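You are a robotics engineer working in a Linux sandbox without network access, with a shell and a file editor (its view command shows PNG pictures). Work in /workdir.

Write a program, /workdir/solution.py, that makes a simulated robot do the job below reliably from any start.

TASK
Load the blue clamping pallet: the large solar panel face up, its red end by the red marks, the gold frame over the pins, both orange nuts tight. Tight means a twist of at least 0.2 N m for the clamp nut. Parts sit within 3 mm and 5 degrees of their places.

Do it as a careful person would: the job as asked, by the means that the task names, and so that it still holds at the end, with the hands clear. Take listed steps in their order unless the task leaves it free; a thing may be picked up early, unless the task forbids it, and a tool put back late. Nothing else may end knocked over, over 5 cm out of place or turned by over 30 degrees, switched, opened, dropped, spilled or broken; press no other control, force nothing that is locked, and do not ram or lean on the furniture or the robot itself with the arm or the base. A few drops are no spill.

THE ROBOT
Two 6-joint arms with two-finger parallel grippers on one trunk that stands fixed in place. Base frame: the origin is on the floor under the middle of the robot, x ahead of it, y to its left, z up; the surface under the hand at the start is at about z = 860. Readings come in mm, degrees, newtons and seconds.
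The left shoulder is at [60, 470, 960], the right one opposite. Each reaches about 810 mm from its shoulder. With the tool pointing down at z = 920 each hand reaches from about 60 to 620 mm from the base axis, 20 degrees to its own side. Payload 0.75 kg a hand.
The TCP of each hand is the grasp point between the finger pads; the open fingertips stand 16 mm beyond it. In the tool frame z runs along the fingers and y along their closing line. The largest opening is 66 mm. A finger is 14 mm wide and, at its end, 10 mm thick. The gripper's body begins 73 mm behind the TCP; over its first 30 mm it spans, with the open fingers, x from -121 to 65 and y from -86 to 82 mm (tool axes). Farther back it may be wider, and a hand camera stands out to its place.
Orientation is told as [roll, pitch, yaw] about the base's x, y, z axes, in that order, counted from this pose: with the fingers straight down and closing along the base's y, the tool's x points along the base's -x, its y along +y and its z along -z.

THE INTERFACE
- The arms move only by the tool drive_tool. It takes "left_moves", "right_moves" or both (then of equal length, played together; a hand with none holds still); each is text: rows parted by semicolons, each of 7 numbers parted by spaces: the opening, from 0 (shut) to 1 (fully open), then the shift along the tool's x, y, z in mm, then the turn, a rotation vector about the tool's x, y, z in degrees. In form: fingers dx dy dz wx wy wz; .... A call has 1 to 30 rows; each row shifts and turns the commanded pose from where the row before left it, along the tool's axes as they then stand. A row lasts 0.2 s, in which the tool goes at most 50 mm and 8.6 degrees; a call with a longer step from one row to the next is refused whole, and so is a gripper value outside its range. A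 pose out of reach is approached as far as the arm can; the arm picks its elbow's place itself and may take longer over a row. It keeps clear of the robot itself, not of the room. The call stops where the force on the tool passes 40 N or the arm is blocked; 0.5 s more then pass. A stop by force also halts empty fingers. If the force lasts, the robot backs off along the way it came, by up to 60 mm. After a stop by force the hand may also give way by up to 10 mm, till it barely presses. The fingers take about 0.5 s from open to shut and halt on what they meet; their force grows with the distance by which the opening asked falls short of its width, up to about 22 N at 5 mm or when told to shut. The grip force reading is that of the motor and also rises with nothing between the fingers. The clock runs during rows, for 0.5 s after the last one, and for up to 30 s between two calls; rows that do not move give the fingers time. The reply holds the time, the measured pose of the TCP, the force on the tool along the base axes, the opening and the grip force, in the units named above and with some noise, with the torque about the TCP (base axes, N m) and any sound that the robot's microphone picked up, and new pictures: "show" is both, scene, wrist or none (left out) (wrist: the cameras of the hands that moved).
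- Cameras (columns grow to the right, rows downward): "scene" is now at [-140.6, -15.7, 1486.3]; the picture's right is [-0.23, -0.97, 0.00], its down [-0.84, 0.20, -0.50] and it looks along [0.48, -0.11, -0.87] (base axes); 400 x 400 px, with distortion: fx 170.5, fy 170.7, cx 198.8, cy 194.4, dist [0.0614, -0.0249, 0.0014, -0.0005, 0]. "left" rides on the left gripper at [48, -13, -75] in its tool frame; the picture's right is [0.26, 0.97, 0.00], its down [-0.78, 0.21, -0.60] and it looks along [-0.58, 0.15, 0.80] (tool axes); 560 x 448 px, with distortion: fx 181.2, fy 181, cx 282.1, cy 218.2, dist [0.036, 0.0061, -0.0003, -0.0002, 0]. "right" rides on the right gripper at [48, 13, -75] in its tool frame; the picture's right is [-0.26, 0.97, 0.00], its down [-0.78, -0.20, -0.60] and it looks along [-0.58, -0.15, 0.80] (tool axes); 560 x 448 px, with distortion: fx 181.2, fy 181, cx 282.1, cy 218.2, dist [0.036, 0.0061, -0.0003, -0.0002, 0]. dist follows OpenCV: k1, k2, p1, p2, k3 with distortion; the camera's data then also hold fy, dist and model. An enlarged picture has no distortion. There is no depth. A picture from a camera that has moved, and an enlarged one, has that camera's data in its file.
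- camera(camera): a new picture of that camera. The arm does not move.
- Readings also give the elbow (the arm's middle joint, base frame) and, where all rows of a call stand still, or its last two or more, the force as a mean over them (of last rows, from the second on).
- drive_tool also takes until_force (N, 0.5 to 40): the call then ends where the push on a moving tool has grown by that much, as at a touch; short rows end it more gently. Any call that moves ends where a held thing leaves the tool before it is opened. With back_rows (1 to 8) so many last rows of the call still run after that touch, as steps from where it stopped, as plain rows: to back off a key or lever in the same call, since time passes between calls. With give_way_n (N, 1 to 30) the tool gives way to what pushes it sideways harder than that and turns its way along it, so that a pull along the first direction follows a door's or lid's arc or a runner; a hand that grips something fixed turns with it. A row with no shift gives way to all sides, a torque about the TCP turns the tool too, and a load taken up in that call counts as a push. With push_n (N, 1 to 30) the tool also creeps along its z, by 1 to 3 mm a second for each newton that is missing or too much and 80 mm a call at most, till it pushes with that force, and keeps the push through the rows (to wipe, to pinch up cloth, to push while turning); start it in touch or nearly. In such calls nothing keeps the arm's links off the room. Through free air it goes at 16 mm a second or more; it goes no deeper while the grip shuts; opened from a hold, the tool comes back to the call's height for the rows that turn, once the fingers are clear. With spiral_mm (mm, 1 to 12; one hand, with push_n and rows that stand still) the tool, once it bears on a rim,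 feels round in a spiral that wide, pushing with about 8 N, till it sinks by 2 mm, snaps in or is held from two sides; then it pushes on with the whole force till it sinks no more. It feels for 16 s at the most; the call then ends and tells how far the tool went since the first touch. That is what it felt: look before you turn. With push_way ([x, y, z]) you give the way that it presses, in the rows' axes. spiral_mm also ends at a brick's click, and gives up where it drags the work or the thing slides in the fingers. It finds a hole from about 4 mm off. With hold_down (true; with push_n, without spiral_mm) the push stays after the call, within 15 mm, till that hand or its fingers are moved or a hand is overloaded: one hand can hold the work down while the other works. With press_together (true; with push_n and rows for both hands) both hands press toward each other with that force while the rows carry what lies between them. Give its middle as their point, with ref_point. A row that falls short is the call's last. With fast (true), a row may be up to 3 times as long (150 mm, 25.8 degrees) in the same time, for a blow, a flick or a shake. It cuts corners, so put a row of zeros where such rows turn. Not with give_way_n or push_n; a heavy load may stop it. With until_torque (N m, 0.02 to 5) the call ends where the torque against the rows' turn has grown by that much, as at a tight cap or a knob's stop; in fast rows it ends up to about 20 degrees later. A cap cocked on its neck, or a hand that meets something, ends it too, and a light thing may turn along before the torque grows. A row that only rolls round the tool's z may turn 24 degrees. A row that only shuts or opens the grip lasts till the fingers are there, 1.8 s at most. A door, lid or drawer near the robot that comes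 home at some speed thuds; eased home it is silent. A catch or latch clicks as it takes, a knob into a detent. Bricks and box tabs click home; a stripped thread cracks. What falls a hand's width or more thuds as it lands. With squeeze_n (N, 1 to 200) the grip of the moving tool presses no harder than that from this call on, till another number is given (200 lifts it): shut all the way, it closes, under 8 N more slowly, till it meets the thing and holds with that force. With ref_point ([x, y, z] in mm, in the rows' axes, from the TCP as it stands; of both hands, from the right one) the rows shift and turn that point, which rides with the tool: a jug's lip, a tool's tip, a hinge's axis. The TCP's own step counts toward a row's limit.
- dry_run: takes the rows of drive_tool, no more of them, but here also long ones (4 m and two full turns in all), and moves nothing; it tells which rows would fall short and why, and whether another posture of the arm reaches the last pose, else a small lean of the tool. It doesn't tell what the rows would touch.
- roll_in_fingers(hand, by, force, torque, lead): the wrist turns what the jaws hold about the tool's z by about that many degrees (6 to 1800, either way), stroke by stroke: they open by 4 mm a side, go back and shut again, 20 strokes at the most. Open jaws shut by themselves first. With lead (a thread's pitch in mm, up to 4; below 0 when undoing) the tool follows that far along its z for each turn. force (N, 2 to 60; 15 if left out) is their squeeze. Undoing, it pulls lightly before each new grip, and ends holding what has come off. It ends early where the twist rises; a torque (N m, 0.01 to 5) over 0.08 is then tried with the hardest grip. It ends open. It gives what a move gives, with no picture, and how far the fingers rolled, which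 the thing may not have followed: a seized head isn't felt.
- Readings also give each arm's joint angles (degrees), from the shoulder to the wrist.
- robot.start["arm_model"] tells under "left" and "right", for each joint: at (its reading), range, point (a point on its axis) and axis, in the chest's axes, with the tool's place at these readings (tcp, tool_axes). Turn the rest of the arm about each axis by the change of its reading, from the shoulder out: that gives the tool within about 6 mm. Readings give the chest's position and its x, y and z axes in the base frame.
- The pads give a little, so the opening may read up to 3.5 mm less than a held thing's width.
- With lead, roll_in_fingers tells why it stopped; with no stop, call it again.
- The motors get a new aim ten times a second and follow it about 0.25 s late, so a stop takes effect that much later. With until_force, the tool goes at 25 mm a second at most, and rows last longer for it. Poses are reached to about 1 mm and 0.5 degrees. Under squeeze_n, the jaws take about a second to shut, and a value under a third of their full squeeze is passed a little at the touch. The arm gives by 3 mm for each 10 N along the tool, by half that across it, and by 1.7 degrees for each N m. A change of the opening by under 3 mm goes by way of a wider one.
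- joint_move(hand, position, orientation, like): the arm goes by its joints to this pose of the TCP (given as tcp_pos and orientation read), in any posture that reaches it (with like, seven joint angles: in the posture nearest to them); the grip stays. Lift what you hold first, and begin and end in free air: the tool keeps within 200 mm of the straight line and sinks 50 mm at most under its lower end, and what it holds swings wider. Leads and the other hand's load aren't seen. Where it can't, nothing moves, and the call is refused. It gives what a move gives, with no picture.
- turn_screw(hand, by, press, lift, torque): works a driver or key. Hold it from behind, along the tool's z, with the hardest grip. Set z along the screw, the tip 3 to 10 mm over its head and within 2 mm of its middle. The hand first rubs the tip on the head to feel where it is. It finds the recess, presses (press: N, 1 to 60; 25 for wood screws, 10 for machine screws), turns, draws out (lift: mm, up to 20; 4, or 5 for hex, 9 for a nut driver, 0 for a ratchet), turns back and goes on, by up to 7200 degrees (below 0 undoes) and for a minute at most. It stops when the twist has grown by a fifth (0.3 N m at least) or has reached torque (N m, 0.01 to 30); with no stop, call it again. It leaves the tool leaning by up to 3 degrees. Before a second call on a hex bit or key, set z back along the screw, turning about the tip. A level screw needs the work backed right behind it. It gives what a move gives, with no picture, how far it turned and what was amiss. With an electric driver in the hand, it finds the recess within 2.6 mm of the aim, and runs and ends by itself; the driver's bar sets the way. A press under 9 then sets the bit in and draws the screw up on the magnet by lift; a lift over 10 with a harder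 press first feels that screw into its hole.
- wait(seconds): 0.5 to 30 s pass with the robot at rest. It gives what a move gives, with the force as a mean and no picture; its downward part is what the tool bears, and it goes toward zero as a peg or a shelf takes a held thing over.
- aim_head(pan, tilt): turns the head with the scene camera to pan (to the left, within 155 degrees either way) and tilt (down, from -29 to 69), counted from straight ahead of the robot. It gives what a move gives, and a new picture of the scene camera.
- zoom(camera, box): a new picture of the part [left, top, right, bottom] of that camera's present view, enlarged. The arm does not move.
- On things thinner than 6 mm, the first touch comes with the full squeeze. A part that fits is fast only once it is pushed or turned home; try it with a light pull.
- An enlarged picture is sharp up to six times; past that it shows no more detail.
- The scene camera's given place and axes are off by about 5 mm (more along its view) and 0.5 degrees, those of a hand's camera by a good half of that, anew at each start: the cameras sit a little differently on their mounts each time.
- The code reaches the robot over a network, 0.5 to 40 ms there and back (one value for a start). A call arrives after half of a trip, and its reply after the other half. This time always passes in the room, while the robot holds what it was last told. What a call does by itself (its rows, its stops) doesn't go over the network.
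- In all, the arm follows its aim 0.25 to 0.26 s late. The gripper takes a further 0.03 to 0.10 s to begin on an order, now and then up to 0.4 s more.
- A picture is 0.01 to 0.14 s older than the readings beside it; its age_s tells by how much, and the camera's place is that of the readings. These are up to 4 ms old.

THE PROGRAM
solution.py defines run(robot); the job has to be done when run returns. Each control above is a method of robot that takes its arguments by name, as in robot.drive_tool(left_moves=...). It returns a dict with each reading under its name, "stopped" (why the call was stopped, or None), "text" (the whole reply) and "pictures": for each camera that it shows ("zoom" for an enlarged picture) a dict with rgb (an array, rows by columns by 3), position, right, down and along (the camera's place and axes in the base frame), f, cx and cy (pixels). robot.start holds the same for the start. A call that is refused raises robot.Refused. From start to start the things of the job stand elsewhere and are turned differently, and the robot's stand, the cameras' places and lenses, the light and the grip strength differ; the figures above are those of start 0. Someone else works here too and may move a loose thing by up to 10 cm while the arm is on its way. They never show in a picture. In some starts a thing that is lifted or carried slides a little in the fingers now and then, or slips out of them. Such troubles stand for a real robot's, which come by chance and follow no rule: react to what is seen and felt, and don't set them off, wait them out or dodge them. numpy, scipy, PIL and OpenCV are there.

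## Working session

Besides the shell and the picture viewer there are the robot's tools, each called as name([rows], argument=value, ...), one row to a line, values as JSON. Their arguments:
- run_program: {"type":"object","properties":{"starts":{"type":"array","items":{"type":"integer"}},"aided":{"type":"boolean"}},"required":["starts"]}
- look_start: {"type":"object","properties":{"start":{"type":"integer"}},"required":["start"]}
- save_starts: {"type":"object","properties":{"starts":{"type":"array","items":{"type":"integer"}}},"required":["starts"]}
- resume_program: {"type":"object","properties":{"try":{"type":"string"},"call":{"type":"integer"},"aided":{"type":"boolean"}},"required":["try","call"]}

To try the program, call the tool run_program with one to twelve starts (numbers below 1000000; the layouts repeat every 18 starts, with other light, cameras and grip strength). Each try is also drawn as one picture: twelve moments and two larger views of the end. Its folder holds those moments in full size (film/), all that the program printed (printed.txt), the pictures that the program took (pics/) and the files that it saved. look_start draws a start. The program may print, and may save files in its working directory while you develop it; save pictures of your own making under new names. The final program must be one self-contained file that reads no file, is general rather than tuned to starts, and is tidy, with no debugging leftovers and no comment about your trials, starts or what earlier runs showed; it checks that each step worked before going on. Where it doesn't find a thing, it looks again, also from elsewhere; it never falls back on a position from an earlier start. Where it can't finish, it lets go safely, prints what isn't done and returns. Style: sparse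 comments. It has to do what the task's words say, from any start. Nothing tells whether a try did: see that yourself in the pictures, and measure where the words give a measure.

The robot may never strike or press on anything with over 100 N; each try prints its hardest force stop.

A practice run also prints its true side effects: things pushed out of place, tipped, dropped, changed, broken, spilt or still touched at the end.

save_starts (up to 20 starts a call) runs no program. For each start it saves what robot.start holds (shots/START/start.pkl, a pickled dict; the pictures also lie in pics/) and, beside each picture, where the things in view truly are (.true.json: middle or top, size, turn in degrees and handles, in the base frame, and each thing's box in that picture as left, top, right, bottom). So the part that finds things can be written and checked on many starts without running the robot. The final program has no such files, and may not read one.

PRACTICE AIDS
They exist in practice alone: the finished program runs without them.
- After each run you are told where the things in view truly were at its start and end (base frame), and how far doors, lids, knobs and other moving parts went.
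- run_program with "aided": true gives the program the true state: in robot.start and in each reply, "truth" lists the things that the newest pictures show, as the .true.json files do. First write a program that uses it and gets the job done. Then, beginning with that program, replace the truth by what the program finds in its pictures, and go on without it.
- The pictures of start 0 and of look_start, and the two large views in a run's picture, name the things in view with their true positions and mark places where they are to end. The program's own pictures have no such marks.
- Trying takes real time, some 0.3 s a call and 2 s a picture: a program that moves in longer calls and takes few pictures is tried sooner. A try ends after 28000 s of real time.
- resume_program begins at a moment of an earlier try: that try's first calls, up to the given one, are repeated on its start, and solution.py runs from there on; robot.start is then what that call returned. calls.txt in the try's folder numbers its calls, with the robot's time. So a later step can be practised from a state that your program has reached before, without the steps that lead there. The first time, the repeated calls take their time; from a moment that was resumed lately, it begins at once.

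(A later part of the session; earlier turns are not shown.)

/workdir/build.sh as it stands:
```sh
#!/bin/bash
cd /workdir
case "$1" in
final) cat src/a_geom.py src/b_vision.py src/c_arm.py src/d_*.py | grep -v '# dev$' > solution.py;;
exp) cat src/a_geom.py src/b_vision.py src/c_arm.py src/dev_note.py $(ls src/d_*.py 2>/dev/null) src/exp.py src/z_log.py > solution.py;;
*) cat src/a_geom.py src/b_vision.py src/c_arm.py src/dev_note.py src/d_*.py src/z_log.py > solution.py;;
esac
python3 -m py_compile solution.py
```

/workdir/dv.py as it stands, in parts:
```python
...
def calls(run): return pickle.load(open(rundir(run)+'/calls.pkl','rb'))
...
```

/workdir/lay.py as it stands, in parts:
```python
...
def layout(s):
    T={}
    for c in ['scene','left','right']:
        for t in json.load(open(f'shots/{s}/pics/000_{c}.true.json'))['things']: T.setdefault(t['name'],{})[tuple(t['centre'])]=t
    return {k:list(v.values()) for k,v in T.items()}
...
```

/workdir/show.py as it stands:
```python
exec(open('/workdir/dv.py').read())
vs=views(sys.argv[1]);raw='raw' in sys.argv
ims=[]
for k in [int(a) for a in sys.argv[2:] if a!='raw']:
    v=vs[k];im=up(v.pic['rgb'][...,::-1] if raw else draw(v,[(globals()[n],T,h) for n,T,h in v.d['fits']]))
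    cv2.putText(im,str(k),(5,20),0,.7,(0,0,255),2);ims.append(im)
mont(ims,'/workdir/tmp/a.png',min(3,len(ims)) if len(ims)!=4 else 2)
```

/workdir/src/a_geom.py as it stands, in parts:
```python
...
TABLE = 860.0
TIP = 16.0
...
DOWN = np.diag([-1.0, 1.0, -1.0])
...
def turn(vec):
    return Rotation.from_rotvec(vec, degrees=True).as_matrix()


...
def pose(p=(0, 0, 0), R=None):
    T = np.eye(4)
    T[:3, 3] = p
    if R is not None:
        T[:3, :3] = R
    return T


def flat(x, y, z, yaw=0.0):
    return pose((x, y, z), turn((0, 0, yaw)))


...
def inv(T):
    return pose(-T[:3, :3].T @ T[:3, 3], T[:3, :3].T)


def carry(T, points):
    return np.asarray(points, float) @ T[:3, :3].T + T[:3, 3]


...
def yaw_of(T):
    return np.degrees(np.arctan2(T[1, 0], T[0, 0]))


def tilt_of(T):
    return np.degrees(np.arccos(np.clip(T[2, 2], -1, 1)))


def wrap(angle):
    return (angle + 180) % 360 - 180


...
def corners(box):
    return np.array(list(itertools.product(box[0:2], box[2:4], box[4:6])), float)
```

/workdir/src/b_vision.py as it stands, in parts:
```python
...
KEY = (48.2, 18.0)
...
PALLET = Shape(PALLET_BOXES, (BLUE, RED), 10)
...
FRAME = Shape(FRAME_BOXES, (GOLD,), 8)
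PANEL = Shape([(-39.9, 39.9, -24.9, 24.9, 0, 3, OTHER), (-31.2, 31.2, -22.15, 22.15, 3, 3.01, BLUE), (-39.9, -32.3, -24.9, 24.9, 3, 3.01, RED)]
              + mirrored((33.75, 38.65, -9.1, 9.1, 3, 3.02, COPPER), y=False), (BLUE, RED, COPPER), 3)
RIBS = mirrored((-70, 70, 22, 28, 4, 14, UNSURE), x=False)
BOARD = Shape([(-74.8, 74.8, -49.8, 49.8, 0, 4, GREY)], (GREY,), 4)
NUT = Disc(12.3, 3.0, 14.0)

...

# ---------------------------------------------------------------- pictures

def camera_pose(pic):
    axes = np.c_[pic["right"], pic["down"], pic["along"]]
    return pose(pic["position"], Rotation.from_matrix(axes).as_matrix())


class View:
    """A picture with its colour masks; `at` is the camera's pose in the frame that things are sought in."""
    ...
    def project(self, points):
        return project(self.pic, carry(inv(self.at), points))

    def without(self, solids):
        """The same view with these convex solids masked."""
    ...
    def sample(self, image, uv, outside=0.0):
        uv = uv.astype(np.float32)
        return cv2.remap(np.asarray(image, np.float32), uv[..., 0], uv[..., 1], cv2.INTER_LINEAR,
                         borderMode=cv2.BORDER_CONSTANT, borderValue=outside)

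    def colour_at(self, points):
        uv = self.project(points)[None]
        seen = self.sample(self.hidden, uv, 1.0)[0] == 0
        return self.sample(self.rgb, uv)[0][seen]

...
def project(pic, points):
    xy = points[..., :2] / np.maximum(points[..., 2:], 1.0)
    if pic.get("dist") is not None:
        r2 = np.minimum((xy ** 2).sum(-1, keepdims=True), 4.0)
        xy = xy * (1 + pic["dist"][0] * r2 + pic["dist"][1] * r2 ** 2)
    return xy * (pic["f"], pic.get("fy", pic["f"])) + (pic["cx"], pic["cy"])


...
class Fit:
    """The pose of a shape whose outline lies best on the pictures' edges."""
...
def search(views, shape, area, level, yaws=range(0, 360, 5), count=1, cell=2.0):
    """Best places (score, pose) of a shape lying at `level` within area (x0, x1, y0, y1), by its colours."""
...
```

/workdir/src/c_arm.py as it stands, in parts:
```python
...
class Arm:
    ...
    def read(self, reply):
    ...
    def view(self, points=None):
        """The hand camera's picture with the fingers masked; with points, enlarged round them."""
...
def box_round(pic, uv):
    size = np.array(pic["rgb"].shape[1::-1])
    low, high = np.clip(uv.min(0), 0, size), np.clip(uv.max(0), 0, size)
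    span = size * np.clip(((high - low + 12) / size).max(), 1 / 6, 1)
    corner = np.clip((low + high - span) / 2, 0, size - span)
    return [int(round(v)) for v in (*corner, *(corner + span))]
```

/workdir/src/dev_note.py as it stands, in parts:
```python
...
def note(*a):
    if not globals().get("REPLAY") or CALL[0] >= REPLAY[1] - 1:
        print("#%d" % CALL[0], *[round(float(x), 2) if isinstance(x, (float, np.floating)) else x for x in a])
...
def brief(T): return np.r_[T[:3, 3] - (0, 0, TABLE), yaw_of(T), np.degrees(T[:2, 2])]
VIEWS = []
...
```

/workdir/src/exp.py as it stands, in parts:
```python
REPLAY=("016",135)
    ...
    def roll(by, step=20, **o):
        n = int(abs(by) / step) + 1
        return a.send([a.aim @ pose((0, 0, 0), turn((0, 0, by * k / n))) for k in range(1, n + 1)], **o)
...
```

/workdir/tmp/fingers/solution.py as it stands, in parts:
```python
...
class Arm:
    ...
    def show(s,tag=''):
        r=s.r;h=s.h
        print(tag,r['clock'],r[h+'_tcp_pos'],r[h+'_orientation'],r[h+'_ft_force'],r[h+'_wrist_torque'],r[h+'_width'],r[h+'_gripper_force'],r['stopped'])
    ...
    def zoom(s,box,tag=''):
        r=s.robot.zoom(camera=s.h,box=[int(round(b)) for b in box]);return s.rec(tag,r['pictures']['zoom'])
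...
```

View /workdir/tmp/a.png

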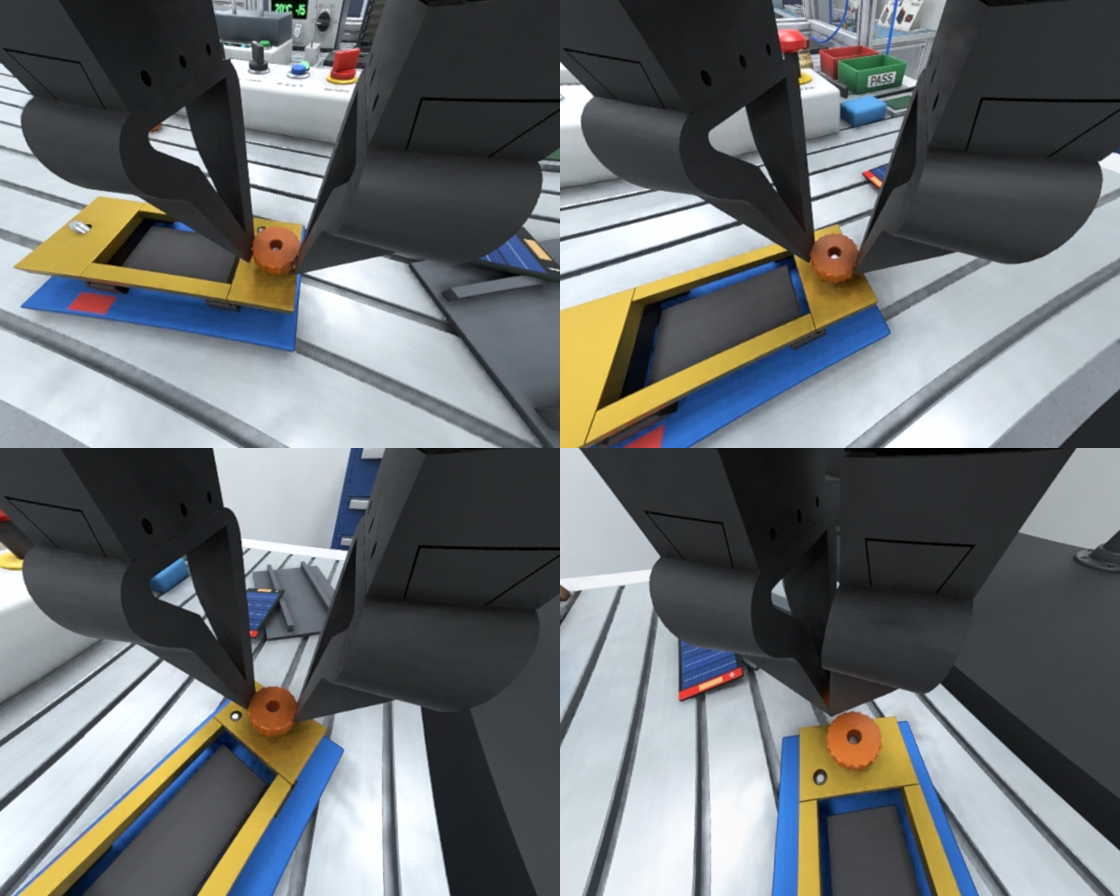

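```bash
cd /workdir
sed -i 's/NUT = Disc(12.3, 3.0, 14.0)/NUT = Disc(12.75, 4.0, 14.0)/' src/b_vision.py
cat > src/d_1_scene.py <<'EOF'


# ---------------------------------------------------------------- the things on the bench

BENCH_DEPTH = 275.0


def grip_pose(station, tip, flip, lean):
    """A tool pose in a part's own frame; `tip` is the height of the fingers' lowest corner."""
    R = turn((0, 0, flip)) @ turn((0, -lean, 0)) @ DOWN
    return pose((station, 0, tip + 7 * abs(np.sin(np.radians(lean)))), R) @ pose((0, 0, -TIP))


class Part:
    """A loose thing. `T` is where it lies; `seat` is its place on the pallet, once it is there."""

    def __init__(self, name, shape, doubt, width=0, tip=0, stations=(0,), flips=(0, 180), leans=(0,), seat_lean=0, extra=()):
        self.name, self.shape, self.doubt, self.width, self.tip = name, shape, doubt, width, tip
        self.T = self.seat = None
        self.boxes = np.array([*shape.boxes, *extra])
        self.half = np.abs(shape.corners[:, :2]).max(0)
        options = np.array(list(itertools.product(stations, flips, leans)), float)
        self.grips = np.array([grip_pose(x, tip, flip, lean) for x, flip, lean in options])
        self.costs = 0.1 * np.abs(options[:, 0]) + np.abs(options[:, 2]) / 3 + (options[:, 2] / 10) ** 2
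        self.unfit = np.abs(options[:, 2]) > seat_lean

    def solids(self):
        return [carry(self.T, points) for points in self.shape.solids]

    def footprint(self):
        x, y = (np.linspace(-h, h, int(h / 5) + 2) for h in self.half)
        return carry(self.T, [(i, j, 0) for i in x for j in y])[:, :2]

    def depth(self, points):
        """How far points lie under this part's upper surface."""
        local = carry(inv(self.T), points)[..., None, :]
        over = ((local[..., :2] > self.boxes[:, [0, 2]] - 1) & (local[..., :2] < self.boxes[:, [1, 3]] + 1)).all(-1)
        return np.where(over, self.boxes[:, 5] - local[..., 2], -99).max(-1)


def room(half, poses, points):
    """The gap between a rectangle at each of these poses and the nearest of the points."""
    gaps = []
    for some in np.array_split(poses, len(poses) // 500 + 1):
        local = (points - some[:, None, :2, 3]) @ some[:, :2, :2]
        gaps.append((np.abs(local) - half).max(-1).min(-1))
    return np.concatenate(gaps)


def front_edge(views):
    """The x of the bench's front edge: a step in brightness, with a slot every 40 mm behind it."""
    xs = np.arange(190.0, 720)
    ground = np.stack(np.meshgrid(xs, np.arange(-150.0, 400, 4), [TABLE], indexing="ij"), -1)[:, :, 0]
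    rows = [view.sample(view.rgb.min(2) / np.percentile(view.rgb, 80), view.project(ground), np.nan) for view in views]
    light = np.nan_to_num(np.ma.median(np.ma.masked_invalid(np.hstack(rows)), 1).filled(0))
    slot = np.minimum(np.roll(light, 8), np.roll(light, -8)) - light
    scores = [slot[k + 20:k + 221:40].sum() + 2 * (light[k + 2:k + 14].mean() - light[k - 12:k - 1].mean()) for k in range(12, 300)]
    return xs[12 + np.argmax(scores)]


class Bench:
    """What lies where, as last seen."""

    def __init__(self, robot):
        self.robot = robot
        self.pallet = Part("pallet", PALLET, (15, 15, 15, 6, 6, 8), 58.3, 12, (-35, 35), leans=(0, 10, 20, 30, 36))
        self.panel = Part("panel", PANEL, (15, 15, 15, 12, 12, 8), 50, 0, (-12, 0, 12), leans=(-10, 0, 10, 20, 30), seat_lean=30)
        self.frame = Part("frame", FRAME, (15, 15, 15, 6, 6, 8), 56, 1.5, leans=(-10, 0, 10, 20, 30), seat_lean=20)
        self.nuts = [Part("nut", NUT, (15, 15, 4, 0.2, 0.2, 0.2), 25, 4, flips=range(0, 360, 30), leans=(0, 15, 30)) for _ in range(2)]
        self.board = Part("board", BOARD, (15, 15, 2, 1, 1, 8), extra=RIBS)
        self.parts = [self.pallet, self.frame, self.panel, *self.nuts, self.board]
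        self.front = None

    def loose(self, *but):
        return [p for p in self.parts if p.T is not None and p.seat is None and p not in but]

    def put(self, part, T):
        part.T = T
        for rider in self.parts:
            if rider.seat is not None and part is self.pallet:
                rider.T = T @ rider.seat

    def fit(self, part, views, guesses, doubt=None):
        """The best fit from these guesses, or None where the part does not show there."""
        fit = max((Fit(views, part.shape, T, doubt or part.doubt) for T in guesses), key=lambda f: f.count * f.share, default=None)
        if fit: note("  fit", part.name, len(VIEWS) - 1, fit.count, fit.share, brief(fit.T), fit.spread)  # dev
        if fit and VIEWS and views[0].pic is VIEWS[-1]["pic"]: VIEWS[-1]["fits"].append((part.shape, fit.T, views[0].hidden))  # dev
        if fit is None or fit.count < 30 or fit.share < 0.45:
            return None
        if part is self.frame and key_contrast(views, fit.T @ flat(0, 0, 0, 180)) > key_contrast(views, fit.T) + 25:
            fit.T = fit.T @ flat(0, 0, 0, 180)
        return fit

    def seek(self, part, views, area, levels, yaws=range(0, 360, 5), count=1):
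        yaws = [0] if part in self.nuts else yaws
        places = [place for level in levels for place in search(views, part.shape, area, level, yaws, count)]
        note("  seek", part.name, [(round(float(s), 2), brief(T)[:4]) for s, T in places])  # dev
        return [T for score, T in places if score > max(0.15, 0.6 * max(score for score, _ in places))]

    def scene_views(self, pan, tilt):
        whole = self.robot.aim_head(pan=pan, tilt=tilt)["pictures"]["scene"]
        near, far = (240, 620) if self.front is None else (self.front, self.front + BENCH_DEPTH)
        views = []
        for y in (-280, 20, 320):
            uv = project(whole, carry(inv(camera_pose(whole)), corners((near, far, y - 170, y + 170, TABLE, TABLE))))
            pic = self.robot.zoom(camera="scene", box=box_round(whole, uv))["pictures"]["zoom"]
            views.append(View(pic, camera_pose(pic)))
        return views

    def survey(self, views):
        """Find all that is not yet on the pallet. Tells what is missing."""
        if self.front is None:
            self.front = front_edge(views)
            note("front", self.front)  # dev
        area, missing, found = (self.front, self.front + BENCH_DEPTH, -460, 580), [], []
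        for part in self.parts:
            if part.seat is None:
                others = [solid for other in found if other is not self.pallet for solid in other.solids()]
                clear = [view.without(others) for view in views]
                free = [view.without(self.pallet.solids()) for view in clear] if self.pallet in found else clear
                doubt = (15, 15, 15, 12, 12, 8) if part is self.panel else (15, 15, 1, 0.5, 0.5, 8)
                fit = self.fit(part, free, self.seek(part, free, area, [TABLE], count=2), doubt)
                if fit is None and self.pallet in found and part is not self.board:
                    fit = self.fit(part, clear, self.seek(part, clear, around(self.pallet.T, 110), [TABLE + 15, TABLE + 30], count=2))
                if fit is None:
                    missing.append(part)
                    continue
                self.put(part, fit.T)
            found.append(part)
        return missing


def around(T, reach):
    return T[0, 3] - reach, T[0, 3] + reach, T[1, 3] - reach, T[1, 3] + reach


def key_contrast(views, T):
    """How much the spot where the frame's key hole should be differs from the gold beside it."""
    spots = np.array([(x, y, 0) for x in (-1, 0, 1) for y in (-1, 0, 1)]) + (*KEY, 8)
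    pairs = [(view.colour_at(carry(T, spots)), view.colour_at(carry(T, spots - (0, 12, 0)))) for view in views]
    return max((np.linalg.norm(hole.mean(0) - gold.mean(0)) for hole, gold in pairs if len(hole) and len(gold)), default=np.nan)
EOF
cat > sv.py <<'EOF'
exec(open('lay.py').read().split("if __name__")[0])
quiet='-v' not in sys.argv
if quiet: note=lambda *a:None
N={'pallet':'clamping pallet','frame':'clamp frame','panel':'large solar panel','nut':'clamp nut','board':'ribbed parts board'}
for s in [int(a) for a in sys.argv[1:] if a!='-v']:
    c=calls(f'010_start{s}');L=layout(s)
    pics=[r['pictures']['zoom'] for n,k,r in c if n=='zoom' and k['camera']=='scene']
    vs=[View(p,camera_pose(p)) for p in pics];b=Bench(None);t=time.time()
    m=b.survey(vs);print('==',s,'front',b.front,'missing',[p.name for p in m],round(time.time()-t,1))
    for p in b.parts:
        if p.T is not None:
            t=min(L[N[p.name]],key=lambda t:np.hypot(*(t['centre'][:2]-p.T[:2,3])))
            print('   ',p.name,(p.T[:2,3]-t['centre'][:2]).round(0),round(p.T[2,3]-860),round(wrap(yaw_of(p.T)-t['yaw'])),round(tilt_of(p.T)-t['tilt']),end=';')
    print()
EOF
python3 sv.py 0 -v; python3 sv.py 1 2 3 4 5 8 9 15 16
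```

```text
#0 front 232.0
#0   seek pallet [(0.63, array([356., -82.,   0.,   5.])), (0.19, array([ 276.,  -92.,    0., -170.]))]
#0   fit pallet -1 767 0.9 [356.98 -80.08  -1.32   7.26   0.48  -0.27] [0.66 0.24 0.86 0.31 0.19 0.13]
#0   seek frame [(0.9, array([414.,  46.,   0., 170.])), (0.25, array([436.,  42.,   0., -10.]))]
#0   fit frame -1 417 1.0 [417.46  45.67  -0.5  172.2    0.12   0.23] [0.81 0.22 0.92 0.43 0.22 0.17]
#0   seek panel [(0.67, array([ 316., -214.,    0.,  -85.])), (0.33, array([ 338., -218.,    0., -105.]))]
#0   fit panel -1 431 0.82 [ 312.23 -211.97   10.44  -83.12  -21.2     2.34] [1.33 1.03 4.82 1.86 1.57 0.39]
#0   seek nut [(0.91, array([444., 136.,   0.,   0.])), (0.88, array([428., 186.,   0.,   0.]))]
#0   fit nut -1 288 1.0 [448.03 137.35  -0.04 -10.81   0.03  -0.02] [0.88 0.44 1.   0.49 0.49 2.08]
#0   seek nut [(0.88, array([428., 186.,   0.,   0.])), (0.0, array([284., 576.,   0.,   0.]))]
#0   fit nut -1 288 1.0 [432.11 187.93  -0.07 -11.67   0.07  -0.04] [0.84 0.52 1.   0.5  0.49 2.59]
#0   seek board [(0.51, array([ 336., -264.,    0.,   85.])), (0.48, array([506., 102.,   0., -85.]))]
#0   fit board -1 238 0.91 [ 334.45 -262.69    0.96   87.9    -0.97    0.29] [0.44 0.7  0.91 0.32 0.38 0.39]
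== 0 front 232.0 missing [] 2.1
    pallet [-1. -5.] -1 0 1;    frame [-3. -6.] -1 0 0;    panel [ 1. -6.] 10 -1 0;    nut [-2. -8.] 0 -17 0;    nut [-2. -8.] 0 43 0;    board [-4. -4.] 1 180 1;
== 1 front 337.0 missing [] 2.0
    pallet [ 4. -2.] 0 0 0;    frame [ 4. -2.] 1 1 0;    panel [ 3. -2.] 13 -1 -5;    nut [ 5. -1.] 0 31 0;    nut [ 5. -1.] 0 63 0;    board [ 6. -3.] 0 180 0;
== 2 front 296.0 missing [] 2.1
    pallet [13. -1.] 1 -1 1;    frame [10.  0.] 1 0 1;    panel [15. -4.] 1 0 0;    nut [14.  1.] 0 102 0;    nut [13.  2.] 0 -117 0;    board [-9. -4.] 1 178 1;
== 3 front 240.0 missing [] 2.0
    pallet [7. 2.] 0 0 0;    frame [6. 2.] 1 0 1;    panel [8. 2.] 14 0 -1;    nut [7. 3.] 0 175 0;    nut [8. 3.] 0 -2 0;    board [6. 4.] 1 -179 2;
== 4 front 370.0 missing [] 1.9
    pallet [-13.  -3.] -1 0 1;    frame [-14.  -5.] -1 1 1;    panel [ 1. -5.] 0 0 0;    nut [-14.  -7.] 0 -141 0;    nut [-12.  -8.] 0 140 0;    board [-3. -1.] 0 179 0;
== 5 front 231.0 missing ['board'] 2.0
    pallet [-1. 10.] -1 1 1;    frame [-4.  9.] 0 1 0;    panel [7. 9.] 2 1 1;    nut [-3.  8.] 0 -91 0;    nut [-2.  8.] 0 -172 0;
== 8 front 333.0 missing [] 2.0
    pallet [-2.  9.] 0 0 0;    frame [-1. 10.] 1 0 1;    panel [7. 4.] -1 0 1;    nut [ 2. 13.] 0 136 0;    nut [ 0. 12.] 0 -92 0;    board [-3. 10.] 0 -1 1;
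== 9 front 335.0 missing ['panel'] 2.3
    pallet [ 1. -6.] 0 -1 0;    frame [ 4. -4.] 1 -1 1;    nut [ 5. -2.] 0 143 0;    nut [ 7. -2.] 0 -171 0;    board [-2. -7.] 1 179 2;
== 15 front 230.0 missing [] 2.0
    pallet [-2. -3.] -1 0 1;    frame [-4. -8.] -1 0 1;    panel [ 4. -4.] 1 -1 -2;    nut [ -6. -10.] 0 -68 0;    nut [-1. -8.] 0 -165 0;    board [-2. -1.] 0 -180 1;
== 16 front 229.0 missing [] 2.3
    pallet [-4. -0.] -1 -1 1;    frame [-3. -1.] 0 -1 0;    panel [-2. -1.] 3 -1 0;    nut [ 1. -1.] 0 -85 0;    nut [-1. -2.] 0 119 0;    board [-8.  1.] 1 -1 1;
```

```bash
cd /workdir && python3 sv.py 5 9 2 -v | grep -v nut | cut -c1-200
```

```text
#0 front 231.0
#0   seek pallet [(0.66, array([ 331.,   50.,    0., -115.])), (0.14, array([323.,  28.,   0.,  70.]))]
#0   fit pallet -1 662 0.89 [ 331.     48.53   -0.92 -113.34    0.27    0.8 ] [0.36 0.57 0.85 0.26 0.26 0.2 ]
#0   seek frame [(0.95, array([419., 218.,   0., 175.])), (0.28, array([397., 220.,   0., 175.]))]
#0   fit frame -1 753 0.99 [420.74 219.54   0.01 174.63   0.02  -0.01] [0.8  0.42 0.93 0.34 0.19 0.16]
#0   seek panel [(0.68, array([ 347., -188.,    0.,  110.])), (0.28, array([ 325., -190.,    0.,   90.]))]
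#0   fit panel -1 315 0.93 [ 345.24 -188.05    1.82  115.    -14.16   -5.29] [3.18 1.56 6.28 2.03 1.27 0.4 ]
#0   seek board [(0.79, array([ 249., -356.,    0.,    0.])), (0.78, array([ 275., -356.,    0.,    0.]))]
#0   fit board -1 98 0.3 [ 259.27 -356.78   -0.05    0.64    0.02   -0.02] [1.08 0.59 0.99 0.48 0.47 0.47]
== 5 front 231.0 missing ['board'] 2.6
#0 front 335.0
#0   seek pallet [(0.66, array([477.,  60.,   0.,  15.])), (0.22, array([ 397.,   40.,    0., -165.]))]
#0   fit pallet -1 315 0.84 [475.01  59.48   0.21  14.27  -0.36  -0.32] [0.92 0.23 0.96 0.35 0.2  0.21]
#0   seek frame [(0.9, array([ 479.,  240.,    0., -165.])), (0.28, array([501., 246.,   0.,  15.]))]
#0   fit frame -1 490 1.0 [ 482.2   242.06    0.58 -164.9    -0.52   -0.33] [0.98 0.18 0.95 0.42 0.17 0.22]
#0   seek panel [(0.22, array([ 431., -106.,    0.,   25.])), (0.03, array([ 409., -112.,    0.,    0.]))]
#0   fit panel -1 124 0.3 [ 437.33 -101.32    1.93   26.71   -5.72    0.01] [ 7.71  5.07 10.91  2.28  7.53  3.54]
#0   seek panel [(0.45, array([407.01,  41.48,  15.  , 110.  ])), (0.21, array([401.01,  63.48,  15.  , -75.  ])), (0.46, array([395.01,  41.48,  30.  , 110.  ])), (0.17, array([389.01,  63.48,  30.  
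#0   fit panel -1 86 0.23 [394.44  40.06  25.6  108.72   1.06  -4.95] [ 2.53  8.83  9.68 10.77  3.23  2.99]
#0   seek board [(0.58, array([ 493., -128.,    0.,  110.])), (0.49, array([ 499., -150.,    0.,  105.]))]
#0   fit board -1 447 0.78 [ 489.83 -128.87    1.21  108.15   -2.03   -0.32] [0.53 0.79 0.96 0.25 0.26 0.28]
== 9 front 335.0 missing ['panel'] 2.4
#0 front 296.0
#0   seek pallet [(0.55, array([516.,  54.,   0.,  80.])), (0.11, array([450.,  68.,   0.,  75.]))]
#0   fit pallet -1 558 0.91 [514.06  53.38   1.38  80.49  -1.04  -0.2 ] [0.29 0.86 0.87 0.26 0.27 0.26]
#0   seek frame [(0.89, array([ 360.,  108.,    0., -110.])), (0.23, array([ 352.,   86.,    0., -110.]))]
#0   fit frame -1 672 1.0 [ 360.21  107.3     1.25 -109.48   -1.17   -0.37] [0.41 0.61 0.92 0.32 0.3  0.25]
#0   seek panel [(0.74, array([ 510., -192.,    0.,   20.])), (0.12, array([ 532., -188.,    0.,   15.]))]
#0   fit panel -1 143 0.79 [ 508.91 -192.42    1.27   20.29    2.34   -1.07] [8.55 6.95 9.33 2.19 1.49 1.32]
#0   seek board [(0.91, array([ 416., -218.,    0.,  -85.])), (0.73, array([ 394., -220.,    0.,   90.]))]
#0   fit board -1 349 0.76 [ 398.2  -219.66    0.58   95.09    0.28    1.13] [0.43 0.85 0.96 0.35 0.32 0.34]
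== 2 front 296.0 missing [] 2.0
```

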